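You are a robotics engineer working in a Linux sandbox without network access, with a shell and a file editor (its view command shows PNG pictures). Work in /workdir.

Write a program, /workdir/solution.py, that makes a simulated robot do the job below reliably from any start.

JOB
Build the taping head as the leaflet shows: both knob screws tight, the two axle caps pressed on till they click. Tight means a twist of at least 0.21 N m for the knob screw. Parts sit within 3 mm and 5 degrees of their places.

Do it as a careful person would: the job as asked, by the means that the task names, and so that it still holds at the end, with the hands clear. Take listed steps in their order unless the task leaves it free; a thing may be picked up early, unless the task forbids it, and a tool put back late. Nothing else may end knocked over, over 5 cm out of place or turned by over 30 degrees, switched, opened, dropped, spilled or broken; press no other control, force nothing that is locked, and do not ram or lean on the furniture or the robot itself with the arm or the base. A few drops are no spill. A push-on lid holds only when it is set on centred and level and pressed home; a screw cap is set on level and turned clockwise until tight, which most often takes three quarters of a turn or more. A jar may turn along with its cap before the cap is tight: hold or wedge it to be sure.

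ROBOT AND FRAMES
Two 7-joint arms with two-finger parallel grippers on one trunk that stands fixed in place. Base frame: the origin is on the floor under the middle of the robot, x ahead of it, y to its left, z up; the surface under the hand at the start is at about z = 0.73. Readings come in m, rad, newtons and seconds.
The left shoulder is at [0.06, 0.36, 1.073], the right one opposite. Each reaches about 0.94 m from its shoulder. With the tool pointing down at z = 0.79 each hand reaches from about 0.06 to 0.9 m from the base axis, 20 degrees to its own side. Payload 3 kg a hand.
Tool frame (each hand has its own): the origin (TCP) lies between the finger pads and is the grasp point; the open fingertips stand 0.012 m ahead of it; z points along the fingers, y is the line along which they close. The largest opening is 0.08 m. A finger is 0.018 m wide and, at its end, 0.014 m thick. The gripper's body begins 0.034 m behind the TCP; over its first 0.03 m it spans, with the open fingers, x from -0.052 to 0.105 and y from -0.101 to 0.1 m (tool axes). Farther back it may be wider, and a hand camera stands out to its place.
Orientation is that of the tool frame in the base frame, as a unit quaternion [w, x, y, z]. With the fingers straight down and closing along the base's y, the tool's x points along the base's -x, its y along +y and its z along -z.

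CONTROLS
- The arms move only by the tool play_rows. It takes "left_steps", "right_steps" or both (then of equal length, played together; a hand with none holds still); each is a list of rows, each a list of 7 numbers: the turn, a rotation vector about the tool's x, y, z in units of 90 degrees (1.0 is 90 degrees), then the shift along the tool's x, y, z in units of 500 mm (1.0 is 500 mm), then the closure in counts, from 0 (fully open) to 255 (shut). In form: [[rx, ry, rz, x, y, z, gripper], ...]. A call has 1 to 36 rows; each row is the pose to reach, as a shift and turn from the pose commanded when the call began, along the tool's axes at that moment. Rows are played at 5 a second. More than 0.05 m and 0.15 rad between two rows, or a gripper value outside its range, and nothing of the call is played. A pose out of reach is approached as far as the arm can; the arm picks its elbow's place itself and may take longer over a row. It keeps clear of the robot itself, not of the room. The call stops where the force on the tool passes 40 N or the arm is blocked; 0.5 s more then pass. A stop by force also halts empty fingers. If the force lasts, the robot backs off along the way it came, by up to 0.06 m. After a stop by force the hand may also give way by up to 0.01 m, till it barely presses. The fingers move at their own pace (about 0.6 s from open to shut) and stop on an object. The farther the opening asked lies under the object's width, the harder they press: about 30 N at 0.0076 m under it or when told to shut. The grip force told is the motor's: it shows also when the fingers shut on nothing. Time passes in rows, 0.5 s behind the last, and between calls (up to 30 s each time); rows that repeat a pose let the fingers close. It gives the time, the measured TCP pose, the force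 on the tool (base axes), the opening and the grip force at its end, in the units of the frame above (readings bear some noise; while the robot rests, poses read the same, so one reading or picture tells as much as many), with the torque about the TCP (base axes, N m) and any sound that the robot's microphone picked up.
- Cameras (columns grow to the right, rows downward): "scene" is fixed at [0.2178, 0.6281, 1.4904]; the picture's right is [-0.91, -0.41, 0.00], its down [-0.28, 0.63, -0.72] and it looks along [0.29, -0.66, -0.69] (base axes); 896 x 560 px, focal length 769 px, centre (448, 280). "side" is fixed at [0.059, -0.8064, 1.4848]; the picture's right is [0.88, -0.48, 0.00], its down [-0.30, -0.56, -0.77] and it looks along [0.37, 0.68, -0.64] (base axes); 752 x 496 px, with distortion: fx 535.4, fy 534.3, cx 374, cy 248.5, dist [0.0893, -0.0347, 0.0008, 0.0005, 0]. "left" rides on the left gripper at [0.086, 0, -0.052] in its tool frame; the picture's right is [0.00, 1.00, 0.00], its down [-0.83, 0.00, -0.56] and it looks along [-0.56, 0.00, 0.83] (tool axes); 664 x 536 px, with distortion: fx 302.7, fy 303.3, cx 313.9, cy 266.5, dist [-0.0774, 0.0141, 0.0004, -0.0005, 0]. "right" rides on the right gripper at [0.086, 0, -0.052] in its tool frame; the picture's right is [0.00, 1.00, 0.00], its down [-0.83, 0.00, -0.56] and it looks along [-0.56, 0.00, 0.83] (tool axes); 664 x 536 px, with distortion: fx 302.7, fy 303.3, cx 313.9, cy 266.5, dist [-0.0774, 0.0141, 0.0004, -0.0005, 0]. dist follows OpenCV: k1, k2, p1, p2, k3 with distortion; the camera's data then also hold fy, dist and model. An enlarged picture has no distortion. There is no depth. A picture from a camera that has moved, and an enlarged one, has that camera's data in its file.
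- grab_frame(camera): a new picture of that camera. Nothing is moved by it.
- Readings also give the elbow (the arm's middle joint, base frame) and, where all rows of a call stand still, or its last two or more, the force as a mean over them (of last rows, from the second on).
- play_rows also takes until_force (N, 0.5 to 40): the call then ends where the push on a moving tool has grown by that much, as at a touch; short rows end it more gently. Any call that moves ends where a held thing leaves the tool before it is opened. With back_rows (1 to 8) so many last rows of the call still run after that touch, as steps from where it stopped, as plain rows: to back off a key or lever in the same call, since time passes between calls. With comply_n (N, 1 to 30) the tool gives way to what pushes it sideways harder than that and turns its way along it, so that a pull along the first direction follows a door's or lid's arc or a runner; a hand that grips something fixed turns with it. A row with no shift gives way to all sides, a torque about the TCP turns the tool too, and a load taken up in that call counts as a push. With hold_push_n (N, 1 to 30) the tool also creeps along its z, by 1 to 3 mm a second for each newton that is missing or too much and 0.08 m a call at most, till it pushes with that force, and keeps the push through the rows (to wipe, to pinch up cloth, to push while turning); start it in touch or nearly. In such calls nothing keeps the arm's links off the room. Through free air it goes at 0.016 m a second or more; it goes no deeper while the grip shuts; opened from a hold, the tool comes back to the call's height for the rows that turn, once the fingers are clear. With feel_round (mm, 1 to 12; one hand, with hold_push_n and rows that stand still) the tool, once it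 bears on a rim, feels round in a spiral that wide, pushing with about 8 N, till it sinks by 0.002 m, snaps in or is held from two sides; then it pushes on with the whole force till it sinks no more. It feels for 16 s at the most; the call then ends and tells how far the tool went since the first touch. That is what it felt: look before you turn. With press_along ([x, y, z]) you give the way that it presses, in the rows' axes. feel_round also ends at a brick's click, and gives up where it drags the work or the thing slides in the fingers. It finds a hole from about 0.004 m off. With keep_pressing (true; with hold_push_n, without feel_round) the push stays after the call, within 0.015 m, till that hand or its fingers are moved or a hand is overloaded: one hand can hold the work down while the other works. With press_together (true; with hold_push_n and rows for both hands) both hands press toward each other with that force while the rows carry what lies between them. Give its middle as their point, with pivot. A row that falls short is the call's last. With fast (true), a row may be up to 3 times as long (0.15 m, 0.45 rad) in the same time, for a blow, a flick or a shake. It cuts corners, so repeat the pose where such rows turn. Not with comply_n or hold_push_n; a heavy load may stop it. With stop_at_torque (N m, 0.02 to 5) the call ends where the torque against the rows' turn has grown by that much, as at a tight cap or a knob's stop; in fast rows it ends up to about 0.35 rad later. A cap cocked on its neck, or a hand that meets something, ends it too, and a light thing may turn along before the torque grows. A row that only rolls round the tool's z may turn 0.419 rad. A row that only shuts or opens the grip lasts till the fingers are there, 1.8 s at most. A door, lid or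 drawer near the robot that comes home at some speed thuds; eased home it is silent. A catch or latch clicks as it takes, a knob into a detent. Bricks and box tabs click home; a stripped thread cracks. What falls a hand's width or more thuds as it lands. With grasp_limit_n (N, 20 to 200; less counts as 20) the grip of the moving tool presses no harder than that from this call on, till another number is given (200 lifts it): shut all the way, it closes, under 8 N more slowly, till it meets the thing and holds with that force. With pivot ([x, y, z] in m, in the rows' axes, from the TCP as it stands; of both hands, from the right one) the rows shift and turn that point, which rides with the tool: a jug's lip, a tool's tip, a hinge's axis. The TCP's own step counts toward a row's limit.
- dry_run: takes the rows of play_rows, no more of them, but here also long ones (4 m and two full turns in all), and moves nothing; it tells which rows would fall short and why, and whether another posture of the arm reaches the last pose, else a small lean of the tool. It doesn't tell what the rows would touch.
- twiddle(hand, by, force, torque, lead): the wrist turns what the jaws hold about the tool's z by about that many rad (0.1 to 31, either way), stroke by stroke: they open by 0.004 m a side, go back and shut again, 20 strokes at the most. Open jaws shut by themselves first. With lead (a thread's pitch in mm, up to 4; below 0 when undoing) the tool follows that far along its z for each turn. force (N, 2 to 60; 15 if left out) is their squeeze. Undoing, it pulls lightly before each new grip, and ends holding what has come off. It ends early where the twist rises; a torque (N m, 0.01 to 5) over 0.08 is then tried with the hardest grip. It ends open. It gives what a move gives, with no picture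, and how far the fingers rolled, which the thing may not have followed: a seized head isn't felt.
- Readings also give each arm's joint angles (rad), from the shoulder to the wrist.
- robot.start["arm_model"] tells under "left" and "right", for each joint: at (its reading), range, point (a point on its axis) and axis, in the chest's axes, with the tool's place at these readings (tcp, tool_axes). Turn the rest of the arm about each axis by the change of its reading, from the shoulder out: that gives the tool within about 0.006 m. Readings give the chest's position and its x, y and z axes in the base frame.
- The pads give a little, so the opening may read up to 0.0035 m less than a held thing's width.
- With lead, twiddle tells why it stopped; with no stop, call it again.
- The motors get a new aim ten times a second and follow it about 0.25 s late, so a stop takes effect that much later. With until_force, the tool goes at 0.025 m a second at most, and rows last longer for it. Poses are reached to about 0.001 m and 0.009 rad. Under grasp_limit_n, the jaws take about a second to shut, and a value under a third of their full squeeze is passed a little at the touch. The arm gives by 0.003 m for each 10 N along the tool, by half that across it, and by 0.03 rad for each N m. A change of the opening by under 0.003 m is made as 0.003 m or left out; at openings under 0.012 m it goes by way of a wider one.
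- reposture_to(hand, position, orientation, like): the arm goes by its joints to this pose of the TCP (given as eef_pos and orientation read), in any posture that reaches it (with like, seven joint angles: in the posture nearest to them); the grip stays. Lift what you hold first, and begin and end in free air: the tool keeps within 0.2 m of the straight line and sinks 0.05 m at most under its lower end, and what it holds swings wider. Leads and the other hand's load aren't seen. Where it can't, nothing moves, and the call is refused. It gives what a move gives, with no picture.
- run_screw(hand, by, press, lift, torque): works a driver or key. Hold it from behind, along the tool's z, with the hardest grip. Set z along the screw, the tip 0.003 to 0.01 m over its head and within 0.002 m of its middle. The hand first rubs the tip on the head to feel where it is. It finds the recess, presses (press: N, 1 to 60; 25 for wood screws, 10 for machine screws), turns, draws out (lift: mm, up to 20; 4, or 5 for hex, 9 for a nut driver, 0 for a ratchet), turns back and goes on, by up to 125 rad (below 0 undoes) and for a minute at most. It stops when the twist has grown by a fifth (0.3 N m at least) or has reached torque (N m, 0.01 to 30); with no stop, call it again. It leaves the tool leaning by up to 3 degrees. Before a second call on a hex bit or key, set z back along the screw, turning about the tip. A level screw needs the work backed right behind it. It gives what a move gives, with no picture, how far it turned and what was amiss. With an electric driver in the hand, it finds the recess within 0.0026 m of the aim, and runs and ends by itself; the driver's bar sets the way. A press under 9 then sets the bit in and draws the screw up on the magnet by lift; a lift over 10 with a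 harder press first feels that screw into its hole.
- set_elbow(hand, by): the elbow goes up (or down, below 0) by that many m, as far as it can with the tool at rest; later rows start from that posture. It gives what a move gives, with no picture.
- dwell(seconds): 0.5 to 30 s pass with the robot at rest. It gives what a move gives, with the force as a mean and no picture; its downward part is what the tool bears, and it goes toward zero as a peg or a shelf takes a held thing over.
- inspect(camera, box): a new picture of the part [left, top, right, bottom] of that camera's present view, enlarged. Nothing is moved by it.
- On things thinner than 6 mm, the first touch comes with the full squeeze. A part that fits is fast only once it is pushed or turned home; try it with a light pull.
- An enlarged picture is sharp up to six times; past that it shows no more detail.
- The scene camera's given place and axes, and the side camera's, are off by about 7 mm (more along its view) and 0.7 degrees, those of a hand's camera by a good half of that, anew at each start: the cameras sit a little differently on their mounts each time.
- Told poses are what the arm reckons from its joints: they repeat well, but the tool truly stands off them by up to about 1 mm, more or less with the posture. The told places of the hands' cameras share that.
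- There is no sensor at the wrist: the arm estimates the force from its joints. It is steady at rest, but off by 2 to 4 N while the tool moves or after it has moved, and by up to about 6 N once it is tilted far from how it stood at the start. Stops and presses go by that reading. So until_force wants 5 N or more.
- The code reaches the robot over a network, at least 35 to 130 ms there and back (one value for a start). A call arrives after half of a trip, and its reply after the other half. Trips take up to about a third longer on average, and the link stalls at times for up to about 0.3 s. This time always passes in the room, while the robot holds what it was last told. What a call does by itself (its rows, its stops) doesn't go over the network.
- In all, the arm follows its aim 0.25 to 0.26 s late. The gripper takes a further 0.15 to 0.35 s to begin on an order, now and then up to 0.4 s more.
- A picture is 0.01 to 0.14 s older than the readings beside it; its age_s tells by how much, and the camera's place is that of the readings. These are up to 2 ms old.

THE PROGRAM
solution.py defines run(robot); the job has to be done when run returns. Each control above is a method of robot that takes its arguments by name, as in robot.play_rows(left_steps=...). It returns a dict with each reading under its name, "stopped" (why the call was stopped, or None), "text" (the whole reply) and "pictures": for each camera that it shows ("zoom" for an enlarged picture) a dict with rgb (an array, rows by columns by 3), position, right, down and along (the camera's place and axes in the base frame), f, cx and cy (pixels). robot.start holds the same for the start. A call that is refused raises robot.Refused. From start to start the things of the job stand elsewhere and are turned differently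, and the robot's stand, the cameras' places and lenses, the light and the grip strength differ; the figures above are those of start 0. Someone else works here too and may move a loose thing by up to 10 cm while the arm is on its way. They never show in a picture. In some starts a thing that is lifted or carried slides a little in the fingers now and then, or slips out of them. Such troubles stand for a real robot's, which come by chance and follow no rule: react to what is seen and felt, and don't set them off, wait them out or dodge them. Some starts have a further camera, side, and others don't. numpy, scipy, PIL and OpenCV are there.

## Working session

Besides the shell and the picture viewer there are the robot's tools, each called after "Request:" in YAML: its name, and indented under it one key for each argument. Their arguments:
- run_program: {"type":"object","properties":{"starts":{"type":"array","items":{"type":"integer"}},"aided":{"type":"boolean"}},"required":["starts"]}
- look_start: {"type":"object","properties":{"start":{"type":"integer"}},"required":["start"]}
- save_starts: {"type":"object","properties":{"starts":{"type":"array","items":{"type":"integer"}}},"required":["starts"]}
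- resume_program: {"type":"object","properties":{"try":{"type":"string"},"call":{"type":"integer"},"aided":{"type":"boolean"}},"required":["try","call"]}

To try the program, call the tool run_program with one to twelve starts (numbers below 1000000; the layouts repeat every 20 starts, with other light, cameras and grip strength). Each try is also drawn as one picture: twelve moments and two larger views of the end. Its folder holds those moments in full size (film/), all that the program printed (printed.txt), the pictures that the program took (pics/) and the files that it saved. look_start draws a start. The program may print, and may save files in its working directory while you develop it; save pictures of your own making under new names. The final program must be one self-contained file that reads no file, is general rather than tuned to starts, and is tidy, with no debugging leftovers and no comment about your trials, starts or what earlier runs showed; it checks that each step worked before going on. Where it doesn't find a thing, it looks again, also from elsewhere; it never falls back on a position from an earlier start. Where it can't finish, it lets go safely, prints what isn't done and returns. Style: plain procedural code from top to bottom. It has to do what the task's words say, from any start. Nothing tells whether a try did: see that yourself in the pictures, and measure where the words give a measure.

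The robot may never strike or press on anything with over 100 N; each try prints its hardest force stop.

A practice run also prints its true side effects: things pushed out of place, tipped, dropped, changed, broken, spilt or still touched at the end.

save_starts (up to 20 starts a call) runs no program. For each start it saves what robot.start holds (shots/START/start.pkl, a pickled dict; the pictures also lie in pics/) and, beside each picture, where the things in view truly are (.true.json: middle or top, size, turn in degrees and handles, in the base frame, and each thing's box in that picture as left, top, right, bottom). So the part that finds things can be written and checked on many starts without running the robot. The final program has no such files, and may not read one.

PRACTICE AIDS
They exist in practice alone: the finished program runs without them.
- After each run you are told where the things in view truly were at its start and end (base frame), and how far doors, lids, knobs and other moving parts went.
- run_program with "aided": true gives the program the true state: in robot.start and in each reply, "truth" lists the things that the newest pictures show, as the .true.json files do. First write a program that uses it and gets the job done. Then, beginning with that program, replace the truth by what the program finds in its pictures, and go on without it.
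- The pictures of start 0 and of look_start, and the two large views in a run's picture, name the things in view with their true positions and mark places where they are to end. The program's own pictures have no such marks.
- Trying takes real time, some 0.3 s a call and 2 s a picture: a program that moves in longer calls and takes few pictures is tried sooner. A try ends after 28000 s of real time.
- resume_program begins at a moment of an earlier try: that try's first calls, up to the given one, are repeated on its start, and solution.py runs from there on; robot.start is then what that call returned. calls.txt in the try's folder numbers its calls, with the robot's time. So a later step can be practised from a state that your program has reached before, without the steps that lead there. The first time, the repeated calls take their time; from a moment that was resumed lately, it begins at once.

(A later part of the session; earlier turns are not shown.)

```bash
cd /workdir && cat src/40_plan.py src/50_search.py
```

```text
# ---------------------------------------------------------------- planning

# How each kind is held: the point that the pads' ends close on, and the height
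# on it that the fingertips have to stay above.
HOLDS = {"guide": ((0, 0, 51), 0), "wiper": ((0, 0, 51), 0), "press": ((0, 0, 44), 0), "sleeve": ((0, 0, 53), 0),
         "chute": ((0, 1.5, 51), 0), "plate": ((0, -2, 15), 8), "lower bush": ((0, 0, 12), 6.5),
         "upper bush": ((0, 0, 16), 10.5), "screw": ((0, 0, 27), 16), "cap": ((0, 0, 8), 2.5)}
JAW_PLAY = 0.012
ROUND = set(HOLDS) - {"chute", "plate"}
# The tilts, and heights over the table, at which a fallen thing may be let go to settle nearer to upright.
TIPPED = {"cap": [(25, 0), (105, 0), (105, 8)], "screw": [(65.5, 0), (100, 0), (100, 8)],
          "lower bush": [(50, 0), (50, 6), (118.5, 0), (125, 8)], "upper bush": [(100, 12)]}
SPINS = np.array([pose(rotation=turn("z", a * DEG)) for a in range(0, 360, 10)])


def opening_for(kind, grip):
    """How far the jaws open to pass round a thing."""
    points = carry(inv(grip), MODELS[kind]["skin"])
    in_the_way = (np.abs(points[:, 0]) < 0.011) & (points[:, 2] < 0.012) & (np.abs(points[:, 1]) < 0.034)
    return 2 * np.abs(points[in_the_way, 1]).max() + JAW_PLAY


def grips_for(kind, T, askew=False):
    """Tool poses, in a thing's frame, by which it can be taken as it stands or lies."""
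    point, floor = HOLDS[kind]
    depths = [0.006]
    if upright(T):
        T, yaw, level = np.eye(4), 0.0, floor * MM
        turns = list(itertools.product((0,) if kind in ROUND else (0, 180), (0, 10, -10, 20, -20, 30, -30, 45, -45)))
        depths += [0.015] * (point[2] > 40)
    else:
        inverted = lean(T) < 20 * DEG
        yaw = heading(T[:3, 1]) - np.pi / 2 if inverted else heading(T[:3, 2])
        level = carry(T, MODELS[kind]["skin"])[:, 2].min() + 2 * MM
        turns = list(itertools.product((0, 180), (-45, -35, -25, -15, 0, 15, 25, 35, 45)))
        if askew and not inverted:
            turns += itertools.product([a for a in range(0, 360, 15) if a % 180], (0, -20, 20, 40))
        if kind == "lower bush":
            point = (0, 0, 3)
        elif kind == "upper bush" and inverted:
            point, level = (0, 0, 6), level + 4.5 * MM
    tools = [pose(carry(T, np.array(point) * MM), pointing(yaw + a * DEG, tilt * DEG)) @ pose([0, 0, -depth])
             for a, tilt in turns for depth in depths if not tilt or depth == depths[0]]
    return [inv(T) @ aloft(tool, hand_boxes(0)[:1], level) for tool in tools]


def room_cost(tool, boxes, points):
    """What it costs to have the hand here: nothing in the clear, endless where it would touch."""
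    points = points[norm(points[:, :2] - carry(tool, [0, 0, -0.14])[:2]) < 0.13 + 0.15 * np.sin(lean(tool))]
    room = min(clearance(raised(tool, 0.004), boxes[:6], points), clearance(tool, boxes[6:], points))
    return 0.012 / room - 0.6 if room > 0.003 else np.inf


def arm_cost(hand, tools):
    """What each of these tool poses costs the arm: little when easy, endless when out of its range."""
    roll = np.abs(yaw_of(hand, tools) - mid_yaw(hand, tools[:, :3, 3]))
    strain = np.maximum(0, (roll / DEG - 90) / 60)
    for height in (tools[:, 2, 3], np.maximum(tools[:, 2, 3], CLEAR_Z + 0.03)):
        wrist = np.c_[tools[:, :2, 3], height] - 0.207 * tools[:, :3, 2] - SHOULDER[hand]
        axial = (wrist * tools[:, :3, 2]).sum(1)
        span = np.hypot(axial, np.sqrt(norm(wrist) ** 2 - axial ** 2) - 0.088)
        folded = np.interp(span, (0.11, 0.2, 0.24, 0.3), (1.11, 1.0, 0.35, 0))
        strain = np.max([strain, folded, (span - 0.62) / 0.085], axis=0)
    crowding = np.maximum(0, 0.38 - norm(tools[:, :2, 3] - SHOULDER[OTHER[hand]][:2])) / 0.06
    cost = 2 * strain ** 2 + crowding ** 2 + 0.1 * roll + (lean(tools) / (30 * DEG)) ** 2
    for T in (T for whose, T in MISSES if whose == hand):
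        apart = [norm(tools[:, :2, 3] - T[:2, 3]) / 0.03, norm(tools[:, :3, 2] - T[:3, 2]) / 0.2,
                 norm(tools[:, :3, 1] - T[:3, 1]) / 0.7]
        cost += 3 * np.exp(-np.square(apart).sum(0))
    return np.where(strain < 1.1, cost, np.inf)


def rated(kind, poses, grip, points):
    """For each hand, the poses of a thing at which this grip keeps off the points, the cheapest first."""
    poses = np.array(poses)
    if kind in ROUND and lean(poses[0]) < 20 * DEG:
        poses = (poses[:, None] @ SPINS).reshape(-1, 4, 4)
    boxes, tools = hand_boxes(opening_for(kind, grip)), poses @ grip
    shallow = norm(grip[:3, 3] - np.array(HOLDS[kind][0]) * MM) > 0.014
    flaw = 0.7 * shallow + 6 * abs(grip[2, 1]) * (kind in ROUND)
    costs = np.array([arm_cost(hand, tools) + flaw for hand in HANDS])
    costs[:, (tools[:, 2, 2] > -np.cos(67 * DEG)) | (lowest(tools, boxes[:6]) < TABLE_Z + MM)
          | (lowest(tools, boxes[6:]) < TABLE_Z + 0.006)] = np.inf
    for i in np.nonzero(costs.min(0) < np.inf)[0]:
        costs[:, i] += room_cost(tools[i], boxes, points)
    return {hand: [(cost[i], poses[i]) for i in np.argsort(cost) if cost[i] < np.inf]
            for hand, cost in zip(HANDS, costs)}


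def options(kind, starts, goals, others, straight=False):
    """Ways to take a thing from a start to a goal, as (hand, grip, rated starts, rated goals)."""
    ways, points = [], obstacles(others)
    for grip in grips_for(kind, starts[0], askew=abs(tilt_of(goals[0]) - tilt_of(starts[0])) < 10):
        if straight and lean(grip) > DEG:
            continue
        if len(starts) > len(goals) and not any(rated(kind, goals, grip, points).values()):
            continue
        takes = rated(kind, starts, grip, points)
        if any(takes.values()):
            puts = rated(kind, goals, grip, points)
            ways += [(hand, grip, takes[hand], puts[hand]) for hand in HANDS if takes[hand] and puts[hand]]
    return ways


def unlike(choices):
    """The choices that differ clearly from the first."""
    first = choices[0][1]
    return [(cost, T) for cost, T in choices
            if norm(T[:3, 3] - first[:3, 3]) > 0.02 or norm(untwist(inv(first) @ T)[3:]) > 25 * DEG]


def visit(kind, T, grip):
    """The tool's way down to a thing at T and up again with it."""
    over = aloft(T @ grip, boxes_round(opening_for(kind, grip), kind, grip))
    return [over, T @ grip, over]


def aspects(thing):
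    """A thing's pose, and the other way to read it if it lies and both its ends are alike."""
    if upright(thing["T"]) or MODELS[thing["kind"]]["height"] < 0.05:
        return [thing["T"]]
    centre = pose(carry(thing["T"], [0, 0, MODELS[thing["kind"]]["middle"][2]]))
    return [thing["T"], centre @ pose(rotation=turn("z", np.pi)) @ inv(centre) @ thing["T"]]


def choose(robot, candidates, goals, straight=False):
    """The easiest way within reach to take one of the things to a goal: thing, hand and tool pose."""
    ways = [(thing, *way) for thing in candidates if goals
            for way in options(thing["kind"], aspects(thing), goals, without(thing), straight)]
    for _ in range(60):
        ways = [way for way in ways if way[3] and way[4]]
        if not ways:
            break
        ways.sort(key=lambda w: w[3][0][0] + w[4][0][0] + 0.3 * is_parked(w[1]))
        thing, hand, grip, takes, puts = ways[0]
        make_room(robot, hand)
        fetch, bring = (visit(thing["kind"], choices[0][1], grip) for choices in (takes, puts))
        if not in_reach(robot, hand, fetch):
            takes[:] = unlike(takes)
        elif not in_reach(robot, hand, fetch + bring):
            puts[:] = unlike(puts)
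        else:
            thing["T"] = takes[0][1]
            return thing, hand, thing["T"] @ grip
    return None


def as_it_rests(thing):
    """The tilt, of those at which its kind rests on the table, that is nearest to the thing's own."""
    return min((rest[0] for rest in RESTS[thing["kind"]]), key=lambda tilt: abs(tilt - tilt_of(thing["T"])))


def free_spots():
    """Roomy spots on the table, some for each hand and some for both."""
    grid = np.array(list(itertools.product(*(np.arange(a, b, 0.02) for a, b in TABLE["area"].T))))
    room = cKDTree(obstacles(THINGS)[::3, :2]).query(grid)[0]
    grid, room = grid[room > 0.045], room[room > 0.045]
    awkward = [np.maximum(0, np.abs(norm(grid - SHOULDER[hand][:2]) - 0.52) - 0.08) for hand in HANDS]
    spots = []
    for effort in (*awkward, np.maximum(*awkward)):
        wanted = len(spots) + 3
        for spot in grid[np.argsort(effort - np.minimum(room, 0.2))]:
            if len(spots) < wanted and all(norm(spot - other) > 0.08 for other in spots):
                spots.append(spot)
    return spots


def free_places(thing, tilt):
    """Poses in which a thing may be put down on the table with this tilt."""
    kind = thing["kind"]
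    spin = -heading(-thing["T"][2]) / DEG if kind == "chute" and tilt else 0
    yaws = [0] if kind in ROUND and abs(tilt - 90) > 70 else range(0, 360, 30)
    bounds = np.array([[MODELS[kind]["skin"].min(0), MODELS[kind]["skin"].max(0)]])
    points = obstacles(without(thing))
    poses = [resting(kind, tilt, spot, yaw * DEG, spin) for spot in free_spots() for yaw in yaws]
    return [T for T in poses if clearance(T, bounds, points) > 0.015]


def stopovers(thing, tilt, goals):
    """Free places from which a thing is easily taken on to a goal."""
    places = free_places(thing, tilt)
    ways = options(thing["kind"], places, goals, without(thing)) if places and goals else []
    if not ways:
        return []
    totals, poses = map(np.array, zip(*((cost + puts[0][0], T) for _, _, takes, puts in ways for cost, T in takes)))
    alike = slice(2 if thing["kind"] in ROUND else 0, 4)
    easy = poses[totals < totals.min() + 1.5][:, :, alike]
    return [place for place in places if np.abs(easy - place[:, alike]).max((1, 2)).min() < 1e-6]


def block_holes():
    """The poses of a screw in the free holes of the block."""
    stands = [things("block")[0]["T"] @ pose(np.array([*hole, BLOCK_TOP - SHANK]) * MM) for hole in BLOCK_HOLES]
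    return [T for T in stands if all(norm(screw["T"][:3, 3] - T[:3, 3]) > 0.01 for screw in things("screw"))]


def stages(thing, goals):
    """Places that bring a part nearer to its goal, the best first, each with the thing that they lie on."""
    kind, tilt = thing["kind"], tilt_of(thing["T"])
    stands = block_holes() if kind == "screw" else stopovers(thing, 0, goals)
    yield stands, things("block")[0] if kind == "screw" else None
    if upright(thing["T"]):
        return
    yield stopovers(thing, tilt, stands), None
    for lesser, height in TIPPED.get(kind, ()):
        if lesser < tilt - 10:
            tipped = [raised(T, height * MM) for T in free_places(thing, lesser)]
            yield tipped, None
            yield stopovers(thing, tilt, tipped[::2]), None


def next_move(robot, kind, seat):
    """What to do next to get a part of this kind on its seat.

    That is the move itself where it can be made. Else the part is stood up or
    taken to a better place first, or a neighbour is taken out of its way.
    Gives thing, hand, tool pose, the goals and the thing that they lie on.
    """
    goals = [head()["T"] @ seat]
    parts = sorted(things(kind), key=lambda thing: tilt_of(thing["T"]))
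    plan = choose(robot, [thing for thing in parts if kind != "screw" or upright(thing["T"])], goals, kind == "screw")
    if plan:
        return *plan, goals, head()
    for thing in parts:
        for places, host in stages(thing, goals):
            plan = choose(robot, [thing], places)
            if plan:
                return *plan, places, host
    for thing in parts:
        for blocker in blockers(thing):
            places = free_places(blocker, as_it_rests(blocker))
            places = [T for T in places if norm(T[:2, 3] - thing["T"][:2, 3]) > 0.14]
            plan = choose(robot, [blocker], places)
            if plan:
                return *plan, places, None
    raise Trouble(f"no way was found to take the {NAMES[kind]} to its place")


def cost_to_take(thing, points):
    takes = (rated(thing["kind"], [thing["T"]], grip, points) for grip in grips_for(thing["kind"], thing["T"], True))
    return min((choices[0][0] for take in takes for choices in take.values() if choices), default=np.inf)


def blockers(thing):
    """The loose neighbours of a thing, first those without which it could be taken."""
    def distance(neighbour):
        return norm(skin_of(neighbour)[:, :2] - middle(thing)[:2]).min()

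    near = [other for other in without(thing) if other["kind"] in HOLDS and distance(other) < 0.11
            and not (other["kind"] == "screw" and upright(other["T"]))]
    return sorted(near, key=lambda other: (cost_to_take(thing, obstacles(without(thing, other))), distance(other)))


# --------------------------------------------------------------- searching

KIT = {"block": 1, "plate": 1, "press": 1, "wiper": 1, "chute": 1, "sleeve": 2, "guide": 3,
       "upper bush": 1, "lower bush": 1, "screw": 2, "cap": 2}
LOOKOUTS = [(0.44, 0.40), (0.66, 0.38), (0.66, 0.12), (0.42, 0.10)]
LOOKOUT_Z = TABLE_Z + 0.295


def measure_thing(view, thing, reach=4):
    """Measures a thing that stands about where it was. Tells whether it is there."""
    kind, others = thing["kind"], without(thing)
    fair, good = (0.55, 0.7) if kind in ("head", "plate", "block") else (0.7, 0.82)
    freedom = (5, 5, 2, 0.2, 0.2, 3) if kind == "head" else (5, 5, 0.5, 0.1, 0.1, 8)
    T, share = fit(kind, thing["T"], [view], freedom, reach, others)
    if share < good:
        starts = [pose([x, y, 0]) @ thing["T"] for x, y in itertools.product((0, -0.005, 0.005), repeat=2)]
        beside, better = clearest(fit(kind, start, [view], freedom, 3, others) for start in starts)
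        if better >= good:
            T, share = beside, better
    if share >= fair:
        thing["T"] = T
    return share >= fair


def is_there(robot, hand, thing, reach=4):
    return measure_thing(look(robot, hand, skin_of(thing)), thing, reach)


def measure_grip(robot, hand):
    """Sees whether the held thing has slid or turned in the fingers, and by how much."""
    arm = ARMS[hand]
    thing = arm["held"]
    kind, T, axes = thing["kind"], thing["T"], arm["tool"][:3, :3]
    views = [look(robot, hand, skin_of(thing))]
    T, share = fit(kind, T, views, (0.3, 0.3, 0.3, 0.2, 0.2, 0.2), 1, (), axes)
    if share < 0.9:
        starts = [raised(T, -drop) for drop in (0, 0.005, 0.01, 0.015)]
        for freedom in ((1, 0.3, 4, 0.3, 0.5, 0.3), (3, 0.5, 4, 1, 8, 1)):
            moved, better = clearest(fit(kind, start, views, freedom, 3, (), axes) for start in starts)
            if better > max(0.6, share + 0.08):
                T, share = moved, better
    if share > 0.6:
        arm["grip"] = inv(T) @ arm["tool"]
        follow()


def gone(robot, hand, spot):
    """The things round a spot that should show in the hand's camera and do not."""
    view, lost = look(robot, hand), []
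    for thing in without(*things("easel"), *things("block")):
        points, others = skin_of(thing), without(thing)
        if thing.get("sure") or norm(points[:, :2] - spot[:2]).min() > 0.22:
            continue
        if covered(points, view, others).mean() < 0.4:
            if fit(thing["kind"], thing["T"], [view], (3, 3, 0.5, 0.1, 0.1, 3), 3, others)[1] < 0.25:
                lost.append(thing)
    return lost


def survey(robot, yaw=0.0):
    """Pictures of the whole table from both hands."""
    views = []
    for hand in HANDS:
        make_room(robot, hand)
        for x, y in LOOKOUTS:
            lookout = pose([x, SIDE[hand] * y - 0.04, 1.0], pointing(SIDE[hand] * yaw, 15 * DEG))
            if travel(robot, hand, aloft(lookout, boxes_of(hand), LOOKOUT_Z)):
                views.append(look(robot, hand))
    return views


def free_hand(point):
    """The empty hand that is best placed to look at a point."""
    empty = [hand for hand in HANDS if not ARMS[hand]["held"]]
    return min(empty, key=lambda hand: norm(point - SHOULDER[hand]) + 0.15 * is_parked(hand))


def views_round(robot, hand, point, turns, points=None):
    """Pictures from over a point, with the hand turned and tilted in these ways."""
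    make_room(robot, hand)
    out = (point - SHOULDER[hand])[:2]
    over = np.r_[SHOULDER[hand][:2] + unit(out) * np.clip(norm(out), 0.33, 0.68), TABLE_Z + 0.25]
    boxes, solids = boxes_of(hand), obstacles(things("easel"))
    for yaw, tilt in turns:
        T = pose(over, pointing(mid_yaw(hand, over) + SIDE[hand] * yaw * DEG, tilt * DEG))
        if clearance(T, boxes, solids) < 0.02:
            T = aloft(T, boxes, LOOKOUT_Z)
        if travel(robot, hand, T):
            yield look(robot, hand, points)


def confirmed(robot, candidates, count, certain):
    """Up to so many of the candidates; those that score less than certain are looked at closely first."""
    chosen, doubts = [], 0
    for thing in candidates:
        if len(chosen) == count or doubts == count + 3:
            break
        if any(overlap(thing, other) for other in THINGS + chosen):
            continue
        if thing["score"] < certain:
            doubts += 1
            spot = middle(thing)
            views = views_round(robot, free_hand(spot), spot, [(0, 0), (90, 0)], skin_of(thing))
            if not any(measure_thing(view, thing, 5) for view in views):
                continue
        chosen.append(thing)
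    return chosen


def look_for(robot, lost):
    """Finds things again, first round where they were and then all over the table."""
    spot = middle(lost[0])
    area = np.array([spot[:2] - 0.24, spot[:2] + 0.24])
    THINGS[:] = without(*lost)
    views = list(views_round(robot, free_hand(spot), spot, [(100, 5), (0, 5), (-100, 5)]))
    for yaw in (0, -50 * DEG, None):
        for thing in list(lost) if views else []:
            for found in confirmed(robot, find(thing["kind"], views, THINGS, area, True), 1, np.inf):
                thing.update(sure=norm(middle(found) - middle(thing)) < 0.005, T=found["T"])
                THINGS.append(thing)
                lost = [other for other in lost if other is not thing]
        if not lost:
            return
        if yaw is not None:
            views, area = views + survey(robot, yaw), TABLE_AREA
    raise Trouble(f"the {NAMES[lost[0]['kind']]} was not found again")


def set_cameras(robot):
    """Calibrates both hand cameras on the bare frame."""
    turns = [(130, 0), (65, -12), (0, 15), (-60, 0), (-120, 0)]
    for hand in reversed(HANDS):
        for _ in range(3):
            views = list(views_round(robot, hand, middle(head()), turns, skin_of(head())))
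            if calibrate(hand, head(), views) < 0.5 * MM:
                break
            ARMS[hand]["mount"] = CAMERA_ON_TOOL
            look_for(robot, [head()])
        else:
            raise Trouble("the cameras could not be calibrated")


def missing():
    return [kind for kind, count in {"head": 1, "easel": 1, **KIT}.items() if len(things(kind)) < count]


def take_stock(robot):
    """Finds the frame, the easel and all the parts."""
    views = []
    for yaw in (0, -50 * DEG, 40 * DEG):
        views += survey(robot, yaw)
        if not things("easel"):
            THINGS.extend(find_easel(views))
        if not things("head"):
            THINGS.extend(find("head", views, THINGS)[:1])
            if not things("head"):
                continue
            set_cameras(robot)
        for kind, count in KIT.items():
            if len(things(kind)) < count:
                candidates = find(kind, views, THINGS, fallen=yaw != 0)
                THINGS.extend(confirmed(robot, candidates, count - len(things(kind)), 1.15))
        if not missing():
            easel = skin_of(things("easel")[0])
            near, far, centre = obstacles(THINGS)[:, 0].min() + 0.03, easel[:, 0].min(), easel[:, 1].mean()
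            TABLE["area"] = np.array([[near, centre - 0.54], [far + 0.02, centre + 0.54]])
            return
    raise Trouble(f"the {NAMES[missing()[0]]} was not found")
```

```bash
cd /workdir && cat src/60_handle.py src/70_job.py; cat dev/w.py
```

```text
# ---------------------------------------------------------------- handling

def rise(robot, hand):
    """Lifts the hand straight up; an arm too folded or too stretched for that takes it up at a slant."""
    start = ARMS[hand]["tool"]
    top = aloft(start, boxes_of(hand))
    if fell_short(play(robot, hand, between(start, top, 0.012), rest=3)) and off_by(hand, top) > 0.01:
        out = (start[:3, 3] - SHOULDER[hand]) * [1, 1, 0]
        move(robot, hand, pose(0.05 * np.sign(0.5 - norm(out)) * unit(out)) @ top, rest=3)


def let_go(robot, hand):
    """Opens the jaws and lifts the hand clear."""
    arm = ARMS[hand]
    opening = arm["opening"]
    if arm["held"]:
        opening = max(opening, opening_for(arm["held"]["kind"], arm["grip"]))
    arm["held"] = None
    set_jaws(robot, hand, opening)
    rise(robot, hand)


def holds(hand):
    """Whether the thing that was taken still keeps the jaws apart."""
    arm = ARMS[hand]
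    return bool(arm["held"]) and arm["opening"] > 0.005


def grasp(robot, hand, thing, grip):
    """Lowers the open jaws round a thing and shuts them. Tells whether they hold it."""
    arm = ARMS[hand]
    move(robot, hand, aloft(thing["T"] @ grip, boxes_of(hand), skin_of(thing)[:, 2].max() + 0.006), rest=1)
    feel(robot, hand, thing["T"] @ grip, rest=1)
    if off_by(hand, thing["T"] @ grip) > 0.003:
        return False
    grip = inv(thing["T"]) @ arm["tool"]
    set_jaws(robot, hand, 0)
    centre = carry(inv(grip), np.array(HOLDS[thing["kind"]][0]) * MM)
    arm["held"], arm["grip"] = thing, grip @ pose([0, centre[1], 0])
    return abs(arm["opening"] + JAW_PLAY - opening_for(thing["kind"], arm["grip"])) < 0.007


def take(robot, hand, thing, grip):
    """Takes a thing by the planned grip and lifts it. Tells whether it is in the hand."""
    set_jaws(robot, hand, opening_for(thing["kind"], grip))
    if not travel(robot, hand, aloft(thing["T"] @ grip, boxes_of(hand))):
        return False
    lost = gone(robot, hand, middle(thing))
    if not lost and is_there(robot, hand, thing):
        over = aloft(thing["T"] @ grip, boxes_of(hand), skin_of(thing)[:, 2].max() + 0.01)
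        stopped = move(robot, hand, over, rest=3)["stopped"]
        if not stopped and is_there(robot, hand, thing, 2) and grasp(robot, hand, thing, grip):
            rise(robot, hand)
            if holds(hand):
                return True
        let_go(robot, hand)
    look_for(robot, lost or [thing])
    return False


def best_seat(robot, hand, base, seats):
    """The seat, turned as suits the arm, at which the held thing can be put down."""
    arm = ARMS[hand]
    make_room(robot, hand)
    points = obstacles(without(arm["held"]))
    choices = rated(arm["held"]["kind"], [base @ seat for seat in seats], arm["grip"], points)[hand] if seats else []
    for _ in range(12):
        if not choices:
            break
        if in_reach(robot, hand, visit(arm["held"]["kind"], choices[0][1], arm["grip"])):
            return inv(base) @ choices[0][1]
        choices = unlike(choices)
    return None


def sight(robot, hand, seat, grip):
    """Measures the head with the empty hand from where the plate, which hides it, is to be put on."""
    if travel(robot, hand, raised(head()["T"] @ seat @ grip, 0.07)) and is_there(robot, hand, head()):
        move(robot, hand, raised(head()["T"] @ seat @ grip, 0.05), rest=3)
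        if is_there(robot, hand, head()):
            return True
    look_for(robot, [head()])
    return False


def line_up(robot, hand, host, seat):
    """Brings the held thing to just over its seat, measuring both on the way. Gives the goal, or None.

    A host that does not show from here is looked at with the other hand, which then does for the next try.
    """
    arm, thing = ARMS[hand], ARMS[hand]["held"]
    goal = host["T"] @ seat if host else seat
    if not travel(robot, hand, aloft(goal @ arm["grip"], boxes_of(hand))):
        return None
    mouth = TABLE_Z + MM * {"head": PIN_TOP, "block": BLOCK_TOP, None: 6}[host and host["kind"]]
    just_seen = host and host.pop("sure", False)
    for margin in (0.009, 0.004):
        if not holds(hand):
            return None
        measure_grip(robot, hand)
        if host and thing["kind"] != "plate":
            if not is_there(robot, hand, host) and not just_seen:
                rise(robot, hand)
                look_for(robot, [host])
                return None
            goal = host["T"] @ seat
        lowest_point = carry(goal, MODELS[thing["kind"]]["skin"])[:, 2].min()
        over = goal @ pose((mouth + margin - lowest_point) * goal[2, :3]) @ arm["grip"]
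        move(robot, hand, over, rest=3)
    return goal if holds(hand) and off_by(hand, over) < 0.004 else None


def relative(places, host):
    return [inv(host["T"]) @ place for place in places] if host else places


def lower(robot, hand, goal, hole):
    """Lowers the held thing to the goal, feeling round for the hole if it meets a rim. Tells whether it is there."""
    arm, thing = ARMS[hand], ARMS[hand]["held"]
    feel(robot, hand, goal @ arm["grip"], rest=1)
    for attempt in range(3):
        short = thing["T"][2, 3] - goal[2, 3]
        if not hole or not holds(hand) or short < 0.003:
            break
        if attempt == 0:
            feel(robot, hand, raised(arm["tool"], -short), 12, rest=1)
        else:
            play(robot, hand, [arm["tool"]], rest=9, hold_push_n=12, feel_round=3,
                 press_along=(-UP @ arm["tool"][:3, :3]).tolist())
    return holds(hand) and thing["T"][2, 3] < goal[2, 3] + (0.003 if hole else 0.015)


def put(robot, hand, host, seats):
    """Brings the held thing to one of the seats, on the host or else on the table. Gives its pose, or None."""
    for _ in range(3):
        seat = best_seat(robot, hand, host["T"] if host else np.eye(4), seats) if holds(hand) else None
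        if seat is None:
            break
        goal = line_up(robot, hand, host, seat)
        if goal is None:
            continue
        if lower(robot, hand, goal, bool(host)):
            return goal
        if holds(hand):
            rise(robot, hand)
            if host and ARMS[hand]["held"]["kind"] == "plate":
                look_for(robot, [host])
    return None


def leave(robot, hand, place):
    """Lets the held thing go at its place, or after it has slipped out, and sees where it is."""
    thing = ARMS[hand]["held"]
    let_go(robot, hand)
    if place is not None:
        thing["T"] = place
    if place is None or not is_there(robot, hand, thing, 8):
        look_for(robot, [thing])


def set_aside(robot, hand):
    """Puts down what the hand holds, wherever there is room; if the arm can get nowhere, right where it is."""
    thing, place = ARMS[hand]["held"], None
    if thing["kind"] == "screw":
        block = things("block")[0]
        place = put(robot, hand, block, relative(block_holes(), block))
    for tilt, *_ in sorted(RESTS[thing["kind"]], key=lambda rest: abs(rest[0] - tilt_of(thing["T"]))):
        if place is None and holds(hand):
            place = put(robot, hand, None, free_places(thing, tilt))
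    if place is None and holds(hand):
        feel(robot, hand, raised(ARMS[hand]["tool"], TABLE_Z - skin_of(thing)[:, 2].min()))
    leave(robot, hand, place)


# ----------------------------------------------------------------- the job

# The leaflet's steps: the part, its seat on the frame, and how far over that the hand stops.
STEPS = [("lower bush", (*PRESS_PIN, 12.7), 42), ("press", (*PRESS_PIN, 17.7), 1),
         ("upper bush", (*PRESS_PIN, 61.7), 3), *[("guide", (*pin, 12.7), 1) for pin in GUIDE_PINS],
         ("wiper", (*WIPER_PIN, 12.7), 1), ("chute", (-2, -46, 12.3), 1),
         *[("sleeve", (*post, 12.5), 1) for post in POSTS], ("plate", (0, 0, 80.3), 0.5),
         *[("screw", (*post, 73.4), 4) for post in POSTS],
         *[("cap", (*pin, 86), 4) for pin in (PRESS_PIN, WIPER_PIN)]]
TORQUE, LEAST_TORQUE, PITCH = 0.34, 0.25, 1.25


def tighten(robot, hand):
    """Turns the screw in until the twist has twice come up. Tells whether it did."""
    tight = 0
    for _ in range(8):
        why = read_arms(robot.twiddle(hand=hand, by=2 if tight else 31, torque=TORQUE, lead=PITCH))["stopped"] or ""
        slipped = re.search(r"about ([0-9.]+) N m", why)
        tight += "torque asked for" in why or bool(slipped) and float(slipped[1]) > LEAST_TORQUE
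        if tight == 2:
            return True
    return False


def click_on(robot, hand):
    """Presses the cap down. Tells whether it was heard to snap on."""
    feel(robot, hand, raised(ARMS[hand]["tool"], -0.014), 28)
    return any("snap" in sound or "click" in sound for sound in SOUNDS)


FASTENERS = {"screw": tighten, "cap": click_on}


def gap_over(robot, hand, thing, seat):
    """How far over its seat the picture shows the part, or None if it is not there."""
    thing["T"] = head()["T"] @ seat
    is_there(robot, hand, head())
    thing["T"] = place = head()["T"] @ seat
    heights = np.arange(0, (PIN_TOP + 4) * MM - seat[2, 3], 0.004)
    for some in (heights[:1], heights):
        view = look(robot, hand, np.vstack([skin_of(thing), skin_of(thing) + some[-1] * UP]))
        T, share = clearest(fit(thing["kind"], raised(place, height), [view], (0.7, 0.7, 3, 0.5, 0.5, 1), 2.5,
                                without(thing)) for height in some)
        if share > (0.8 if some is not heights else 0.6):
            return T[2, 3] - place[2, 3]
    return None


def finish(robot, hand, thing, grip, seat, stop):
    """Fastens a part that has been lowered on to the head, lets go and checks it. Tells whether it is on."""
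    kind = thing["kind"]
    seat = seat @ pose(rotation=turn("z", heading((inv(head()["T"]) @ thing["T"])[:, 0]) * (kind in ROUND)))
    fast = kind not in FASTENERS
    for attempt in range(3):
        if holds(hand) and kind in FASTENERS:
            fast = FASTENERS[kind](robot, hand) or (kind == "cap" and attempt > 0)
        let_go(robot, hand)
        gap = gap_over(robot, hand, thing, seat)
        if gap is None:
            return False
        if fast and gap < max(0.002, stop - 0.004):
            return True
        thing["T"] = head()["T"] @ raised(seat, gap)
        set_jaws(robot, hand, opening_for(kind, grip))
        if grasp(robot, hand, thing, grip) and kind not in FASTENERS:
            feel(robot, hand, head()["T"] @ raised(seat, stop) @ ARMS[hand]["grip"], 20)
    let_go(robot, hand)
    raise Trouble(f"the {NAMES[kind]} does not go home")


def fit_part(robot, kind, place, stop):
    """One step of the leaflet."""
    seat = pose(np.array(place) * MM)
    for _ in range(10):
        thing, hand, tool, goals, host = next_move(robot, kind, raised(seat, stop * MM))
        grip, seats = inv(thing["T"]) @ tool, relative(goals, host)
        if kind == "plate" and host and not sight(robot, hand, seat, grip):
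            continue
        if not take(robot, hand, thing, grip):
            continue
        SOUNDS.clear()
        place = put(robot, hand, host, seats)
        over_seat = host is head() and norm((inv(head()["T"] @ seat) @ thing["T"])[:2, 3]) < 0.01
        if place is None and holds(hand):
            set_aside(robot, hand)
        elif not over_seat:
            leave(robot, hand, place)
        elif finish(robot, hand, thing, grip, seat, stop * MM):
            MODELS["head"] = joined(MODELS["head"], MODELS[kind], seat[:3, 3])
            THINGS[:] = without(thing)
            for other in THINGS:
                other["sure"] = False
            return
        else:
            look_for(robot, [thing])
    raise Trouble(f"the {NAMES[kind]} could not be fitted")


def fetch_early(robot):
    """Moves away the small parts that would be shut in once the head has been built up."""
    built = MODELS["head"]
    for kind, place, _ in STEPS:
        built = joined(built, MODELS[kind], np.array(place) * MM)
    points = np.vstack([carry(head()["T"], built["skin"]), obstacles(things("easel") + things("block"))])
    for thing in 2 * (things("cap") + things("screw")):
        if not (thing["kind"] == "screw" and upright(thing["T"])) and cost_to_take(thing, points) > 4:
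            plan = choose(robot, [thing], free_places(thing, as_it_rests(thing)))
            if plan and take(robot, plan[1], thing, inv(thing["T"]) @ plan[2]):
                set_aside(robot, plan[1])


def withdraw(robot, hand):
    """Gets the hand empty and out of the way."""
    try:
        if holds(hand):
            set_aside(robot, hand)
        park(robot, hand)
    except (Trouble, robot.Refused) as trouble:
        print(f"The {hand} hand is not clear: {trouble}")


def run(robot):
    set_up(robot)
    done = 0
    try:
        take_stock(robot)
        fetch_early(robot)
        for step in STEPS:
            fit_part(robot, *step)
            done += 1
    except (Trouble, robot.Refused) as trouble:
        print(f"Stopped: {trouble}.")
        print("Not fitted:", ", ".join(NAMES[kind] for kind, _, _ in STEPS[done:]))
    for hand in HANDS:
        withdraw(robot, hand)

# ---- development wrapper
import pickle, time, sys, functools, traceback, os
np.set_printoptions(precision=4, suppress=True, linewidth=200)
DEV = {"calls": 0, "t": 0, "depth": 0, "pics": 0, "truth": []}
RESUME = None
STOP_AFTER = None
MAX_CALLS = 900
KINDS = {'head frame':'head','spacer sleeve':'sleeve','guide roller':'guide','wiper roller':'wiper','press roller':'press','flanged bush':'bush','tape chute':'chute','cover plate':'plate','knob screw':'screw','axle cap':'cap'}
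_print = print
_log = open("log.txt", "w")
def say(*a):
    _print(f"[{DEV['calls']} {DEV['t']:.0f}s]" + " " * DEV["depth"], *a, file=_log, flush=True)
class Proxy:
    def __init__(self, robot):
        self.r, self.start, self.Refused = robot, robot.start, robot.Refused
    def __getattr__(self, name):
        def call(**k):
            DEV["calls"] += 1
            if DEV["calls"] > MAX_CALLS: raise RuntimeError("too many calls")
            try: reply = getattr(self.r, name)(**k)
            except self.r.Refused as e:
                say("REFUSED", name, str(e)[:300]); raise
            DEV["t"] = reply.get("time", DEV["t"])
            if name in ("inspect", "grab_frame"): DEV["pic"] = list(reply["pictures"].values())[0]
            if reply.get("truth"): DEV["truth"] = reply["truth"]
            lines = [l for l in reply["text"].split("\n") if l and not l.startswith(("stops so far", "left_", "right_", "chest", "time", "left joints", "right joints"))]
            h = k.get("hand") or ("left" if "left_steps" in k else "right")
            if name == "dry_run":
                if "every row is in reach" not in reply["text"]: say("dry", h, reply["text"][:160].replace("\n", " "))
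            elif name not in ("inspect", "grab_frame") and (name != "play_rows" or reply["stopped"] or len(k) > 1 or "ound" in reply["text"] or "out of reach" in reply["text"] or "hear" in reply["text"]):
                say(name, {a: b for a, b in k.items() if not a.endswith("steps")}, "|", " / ".join(lines)[:600], "| F", reply[h + "_wrist_force"], "M", reply[h + "_moment"], "gap", reply[h + "_finger_gap"], "z", reply[h + "_eef_pos"][2])
            return reply
        return call
def brief(a):
    if isinstance(a, dict) and "kind" in a: return f"{a['kind']}@{middle(a).round(3)}"
    if isinstance(a, np.ndarray) and a.shape == (4, 4): return f"{a[:3,3].round(4)}y{heading(a[:2,1])/DEG-90:.0f}t{lean(a)/DEG:.1f}"
    if isinstance(a, (list, tuple)): return "(" + ", ".join(brief(x) for x in a[:5]) + ")"
    if isinstance(a, dict): return "{}"
    if isinstance(a, Proxy): return ""
    return str(a)
def traced(name, enter=True):
    f = globals()[name]
    def g(*a, **k):
        if enter: say(">", name, *[brief(x) for x in a])
        DEV["depth"] += 1; t0 = time.process_time()
        try: r = f(*a, **k)
        finally: DEV["depth"] -= 1
        say("<", name, "=", brief(r), f"cpu{time.process_time()-t0:.1f}")
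        return r
    globals()[name] = g
_fit = fit
def overlay(view, kind, T, others, name):
    im = np.clip(view["image"][:, :, ::-1], 0, 255).astype(np.uint8).copy()
    e = visible_edges(kind, T, view, others)
    for u, v in project(view, carry(T, e[:, :3])): cv2.circle(im, (int(u * 16), int(v * 16)), 14, (255, 0, 255), -1, cv2.LINE_AA, 4)
    cv2.imwrite(name, im, [cv2.IMWRITE_JPEG_QUALITY, 80])
    return len(e)
def fit(kind, start, views, freedom, reach, others=(), axes=np.eye(3)):
    T, share = _fit(kind, start, views, freedom, reach, others, axes)
    who = sys._getframe(1).f_code.co_name
    if who not in ("<genexpr>", "<listcomp>", "measure_grip", "calibrate", "find", "find_easel") and (who != "gone" or share < 0.55) or who == "<genexpr>" and sys._getframe(4).f_code.co_name == "gap_over" and start[2, 3] < sys._getframe(4).f_locals["place"][2, 3] + 1e-4:
        m = MODELS[kind]["middle"]
        d = (carry(T, m) - carry(start, m)) @ axes / MM
        r = Rotation.from_matrix(axes.T @ T[:3, :3] @ start[:3, :3].T @ axes).as_rotvec() / DEG
        n = overlay(views[0], kind, T, others, f"o{DEV['calls']:04d}_{kind.replace(' ', '')}.jpg")
        say(f"fit {who.replace('<genexpr>', 'seated')} {kind} share {share:.2f} n{n} d{d.round(1)} r{r.round(1)}")
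    return T, share
for _n in ("take", "put", "look_for", "set_aside", "leave", "take_stock", "tighten", "click_on"): traced(_n)
for _n in ("next_move", "calibrate", "gap_over", "finish", "line_up", "grasp", "confirmed"): traced(_n, False)
DROPS = {}
_clearest = clearest
def clearest(fits):
    r = _clearest(fits)
    if sys._getframe(1).f_code.co_name == "measure_thing": say(f"  MULTI {r[1]:.2f} d{((r[0][:3,3]-sys._getframe(1).f_locals['thing']['T'][:3,3])/MM).round(1)}")
    return r
_measure_grip = measure_grip
def measure_grip(robot, hand):
    arm = ARMS[hand]; thing = arm["held"]; before = thing["T"]; m = MODELS[thing["kind"]]["middle"]
    _measure_grip(robot, hand)
    axes = arm["tool"][:3, :3]
    d = (carry(thing["T"], m) - carry(before, m)) @ axes / MM
    r = Rotation.from_matrix(axes.T @ thing["T"][:3, :3] @ before[:3, :3].T @ axes).as_rotvec() / DEG
    near = [t for t in DEV["truth"] if norm(np.array(t["centre"]) - middle(thing)) < 0.03 and KINDS[t["name"]] in thing["kind"]]
    tr = f"TRUE d{((np.array(near[0]['centre']) - middle(thing)) @ axes / MM).round(1)} tilt {near[0]['tilt']} vs {tilt_of(thing['T']):.1f}" if near else ""
    share = support(thing["kind"], thing["T"], [DEV["view"]])
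    n = overlay(DEV["view"], thing["kind"], thing["T"], (), f"o{DEV['calls']:04d}_{thing['kind'].replace(' ', '')}.jpg")
    say(f"fit grip {thing['kind']} share {share:.2f} n{n} d{d.round(1)} r{r.round(1)}", tr)
_look = look
def look(*a, **k):
    DEV["view"] = _look(*a, **k); return DEV["view"]
_take = take
def take(robot, hand, thing, grip):
    r = _take(robot, hand, thing, grip)
    drop = DROPS.pop(DEV.get("step"), None) if r else None
    if drop:
        arm = ARMS[hand]; tilt, height = drop
        T = arm["tool"] @ pose(rotation=turn("y", tilt * DEG))
        move(robot, hand, aloft(T, boxes_of(hand)))
        T = raised(T, TABLE_Z + height - lowest(T, boxes_of(hand)))
        feel(robot, hand, T)
        say("FORCED DROP", thing["kind"]); set_jaws(robot, hand, arm["opening"] + 0.02); let_go(robot, hand); look_for(robot, [thing]); return False
    return r
OFFSETS = {}
_line_up = line_up
def line_up(robot, hand, host, seat):
    goal = _line_up(robot, hand, host, seat)
    if goal is not None: say("residual", ((ARMS[hand]["held"]["T"][:3, 3] - goal[:3, 3]) / MM).round(1))
    o = OFFSETS.pop(DEV.get("step"), None) if goal is not None and host is head() else None
    if o:
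        S = pose([o[0] * MM, o[1] * MM, 0]); move(robot, hand, S @ ARMS[hand]["tool"], rest=3); goal = S @ goal; say("OFFSET", o)
    return goal
_lower = lower
def lower(robot, hand, goal, hole):
    r = _lower(robot, hand, goal, hole); say("lowered", r, ((ARMS[hand]["held"]["T"][:3, 3] - goal[:3, 3]) / MM).round(1)); return r
_travel = travel
def travel(robot, hand, target):
    r = _travel(robot, hand, target)
    if not r: say("travel FAILED", hand, brief(target), "at", brief(ARMS[hand]["tool"]))
    return r
_find = find
def find(kind, *a, **k):
    r = _find(kind, *a, **k)
    if DEV.get("step") is not None:
        pickle.dump((kind, [{q: v[q] for q in v if q != "hsv"} for v in a[0][:3]], a[1:], ARMS, MODELS["head"], DEV["truth"]), open(f"find{DEV['calls']}.pkl", "wb"))
    say("find", kind, [f"{middle(t).round(3)} {t['share']:.2f}/{t['score']:.2f} t{tilt_of(t['T']):.0f}" for t in r[:5]])
    if DEV.get("step") is not None: say("   truly", [(t["centre"], t["tilt"]) for t in DEV["truth"] if KINDS[t["name"]] in kind])
    return r
_fit_part = fit_part
def fit_part(robot, kind, place, drop):
    i = STEPS.index((kind, place, drop))
    if RESUME and i < RESUME[1]: return
    if STOP_AFTER is not None and i > STOP_AFTER: return
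    pickle.dump((ARMS, THINGS, TABLE, MODELS["head"], DEV["calls"]), open(f"state{i}.pkl", "wb"))
    say(f"===== step {i} {kind}"); DEV["step"] = i
    try: _fit_part(robot, kind, place, drop)
    except Trouble:
        pickle.dump((ARMS, THINGS, TABLE, MODELS["head"], DEV["calls"]), open("state99.pkl", "wb")); raise
_run, _set_up, _take_stock = run, set_up, take_stock
def set_up(robot):
    if not RESUME: return _set_up(robot)
    a, t, tb, MODELS["head"], DEV["calls"] = pickle.load(open(f"/workdir/runs/{RESUME[0]}/state{RESUME[1]}.pkl", "rb"))
    ARMS.update(a); THINGS[:] = t; TABLE.update(tb)
_fetch_early = fetch_early
def fetch_early(robot):
    if not RESUME: _fetch_early(robot)
def take_stock(robot):
    if not RESUME: _take_stock(robot)
def run(robot):
    try: _run(Proxy(robot))
    except Exception:
        say(traceback.format_exc()); _print(traceback.format_exc()[-700:])
    say("end")
DROPSETS = []
_su = set_up
def set_up(robot):
    if DROPSETS:
        DROPS.update(DROPSETS[int(sum(robot.start["left_joint angles"]) * 1000) % len(DROPSETS)]); say("DROPS", DROPS)
    _su(robot)
```

```bash
cd /workdir && ls runs | tail -12 && cat dev/sum.py dev/lg.sh && N=40 python dev/sum.py 022_start82
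```

```text
020_start79
020_start80
021_start79
022_start82
022_start84
022_start85
022_start86
022_start87
022_start89
022_start93
022_start94
022_start99
import sys,glob,re
for d in sorted(sum((glob.glob(f'/workdir/runs/{a}*') for a in sys.argv[1:]),[])):
    L=open(d+'/log.txt').read().split('\n'); print('#####',d.split('/')[-1],L[-2][:40], '|', open(d+'/printed.txt').read().strip().replace('\n',' / ')[:200])
    step=''; n=0; L=[re.sub(r'\{.hold_push_n[^}]*\}|/ stopped in row 10.*measured one','hold_push',l) for l in L]
    for l in L:
        l=re.sub(r'the force on the tool changed by as much as was asked; the commanded pose now lies on the row.s line, as far along as the tool got','force',l)
        if '=====' in l: step=l.split('step ')[1]; continue
        m=re.search(r'share ([0-9.]+) n\d+ d\[([^]]*)\] r\[([^]]*)\]',l); show=False
        if m:
            sh=float(m[1]); dd=max(abs(float(x)) for x in m[2].split()); rr=[abs(float(x)) for x in m[3].split()]
            show= sh<0.7 or dd>(4 if 'measure_thing' in l else 1.8) or max(rr[:2])>2
            if 'gone' in l: show=sh<0.35
        elif re.search(r'hold_push|> take .*(cap|screw)' if not step else r'hold_push|40 N|= False|put = None|gap_over = None|FORCED|MULTI|out of reach|FAILED|REFUSED|look_for  |set_aside  |Error|File |dry |reposture',l): show=True
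        elif 'find' in l and step: show=True
        elif 'stopped' in l and 'twiddle' not in l and not ('screw' in step and 'force |' in l): show=True
        elif 'twiddle' in l and 'stopped' in l and 'torque asked' not in l: show=True
        elif 'heard' in l and 'snap' not in l: show=True
        if show:
            n+=1
            if n<=int(__import__('os').environ.get('N',25)): print(' ',step,'|',re.sub(r'\s+',' ',l)[:230])
    if n>25: print('  ...',n)
#!/bin/bash
grep -E "$2" /workdir/runs/$1/log.txt | sed -E 's/the force on the tool changed by as much as was asked.*tool got/force/; s/ +/ /g; s/\{.hold_push_n[^}]*\}/SPIRAL/; s/play_rows //' | cut -c1-${3:-220}
##### 022_start82 [336 480s] end | Stopped: the upper flanged bush was not found again. / Not fitted: upper flanged bush, guide roller, guide roller, guide roller, wiper roller, tape chute, spacer sleeve, spacer sleeve, cover plate, kn
   | [74 108s] > take right screw@[ 0.538 -0.16 0.74 ] [-0.0055 0. 0.0295]y-193t65.5
  0 lower bush | [111 158s] FORCED DROP lower bush
  0 lower bush | [112 160s] play_rows {} | heard: thud | F [-0.7, 0.5, 0.8] M [-0.21, -0.1, 0.11] gap 0.0349 z 0.8694
  0 lower bush | [114 162s] > look_for (lower bush@[0.482 0.104 0.859])
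  0 lower bush | [123 174s] find lower bush ['[0.482 0.104 0.739] 0.78/1.70 t0', '[0.482 0.101 0.738] 0.47/1.15 t119', '[0.483 0.104 0.736] 0.43/1.10 t180']
  1 press | [168 226s] FORCED DROP press
  1 press | [169 227s] play_rows {} | heard: thud | F [-0.7, 1.1, 0.5] M [-0.24, -0.18, 0.02] gap 0.067 z 0.9051
  1 press | [171 230s] > look_for (press@[0.466 0.233 0.884])
  1 press | [173 236s] travel FAILED right [ 0.34 -0.66 1.04]y0t0.0 at [ 0.3373 -0.6578 1.0463]y-0t0.2
  1 press | [175 238s] reposture_to {'hand': 'right', 'position': [0.34, -0.66, 1.04], 'orientation': [0, 0, 1, 0]} | | F [-0.7, 1.7, 1.1] M [-0.15, -0.04, 0.13] gap 0.067 z 1.0401
  1 press | [184 251s] find press ['[0.481 0.172 0.754] 0.83/1.41 t90', '[ 0.476 -0.212 0.771] 0.52/0.78 t0']
  2 upper bush | [253 342s] FORCED DROP upper bush
  2 upper bush | [254 344s] play_rows {} | heard: thud | F [-0.1, -2.1, 0.4] M [0.27, 0.05, 0.05] gap 0.0488 z 0.8779
  2 upper bush | [256 346s] > look_for (upper bush@[0.29 0.091 0.862])
  2 upper bush | [265 360s] find upper bush ['[0.27 0.127 0.74 ] 0.84/1.67 t180', '[0.268 0.129 0.741] 0.48/1.16 t62', '[0.269 0.127 0.738] 0.46/1.10 t0']
  2 upper bush | [292 394s] find upper bush ['[0.269 0.127 0.74 ] 0.85/1.65 t180', '[0.272 0.129 0.739] 0.50/1.12 t62', '[0.269 0.127 0.738] 0.46/1.05 t0']
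  2 upper bush | [297 413s] fit measure_thing upper bush share 0.59 n74 d[-3.5 3.9 -0.1] r[ 0. -0. -0.9]
  2 upper bush | [297 413s] MULTI 0.60 d[-0.6 3.5 -0. ]
  2 upper bush | [300 417s] fit measure_thing upper bush share 0.33 n85 d[-2.5 1.5 -0. ] r[ 0. -0. -4.9]
  2 upper bush | [300 417s] MULTI 0.66 d[-4.7 4.9 -0. ]
  2 upper bush | [326 446s] find upper bush ['[0.269 0.127 0.74 ] 0.85/1.63 t180', '[0.272 0.129 0.739] 0.50/1.10 t62', '[0.269 0.127 0.738] 0.46/1.04 t0']
  2 upper bush | [331 470s] fit measure_thing upper bush share 0.60 n75 d[-3.3 3.1 0. ] r[-0. -0. -0.4]
  2 upper bush | [331 470s] MULTI 0.59 d[-2.9 3. 0. ]
  2 upper bush | [334 474s] fit measure_thing upper bush share 0.35 n86 d[-2.5 1.2 -0. ] r[-0. -0. -6.1]
  2 upper bush | [334 474s] MULTI 0.66 d[-4.9 4.8 -0. ]
```

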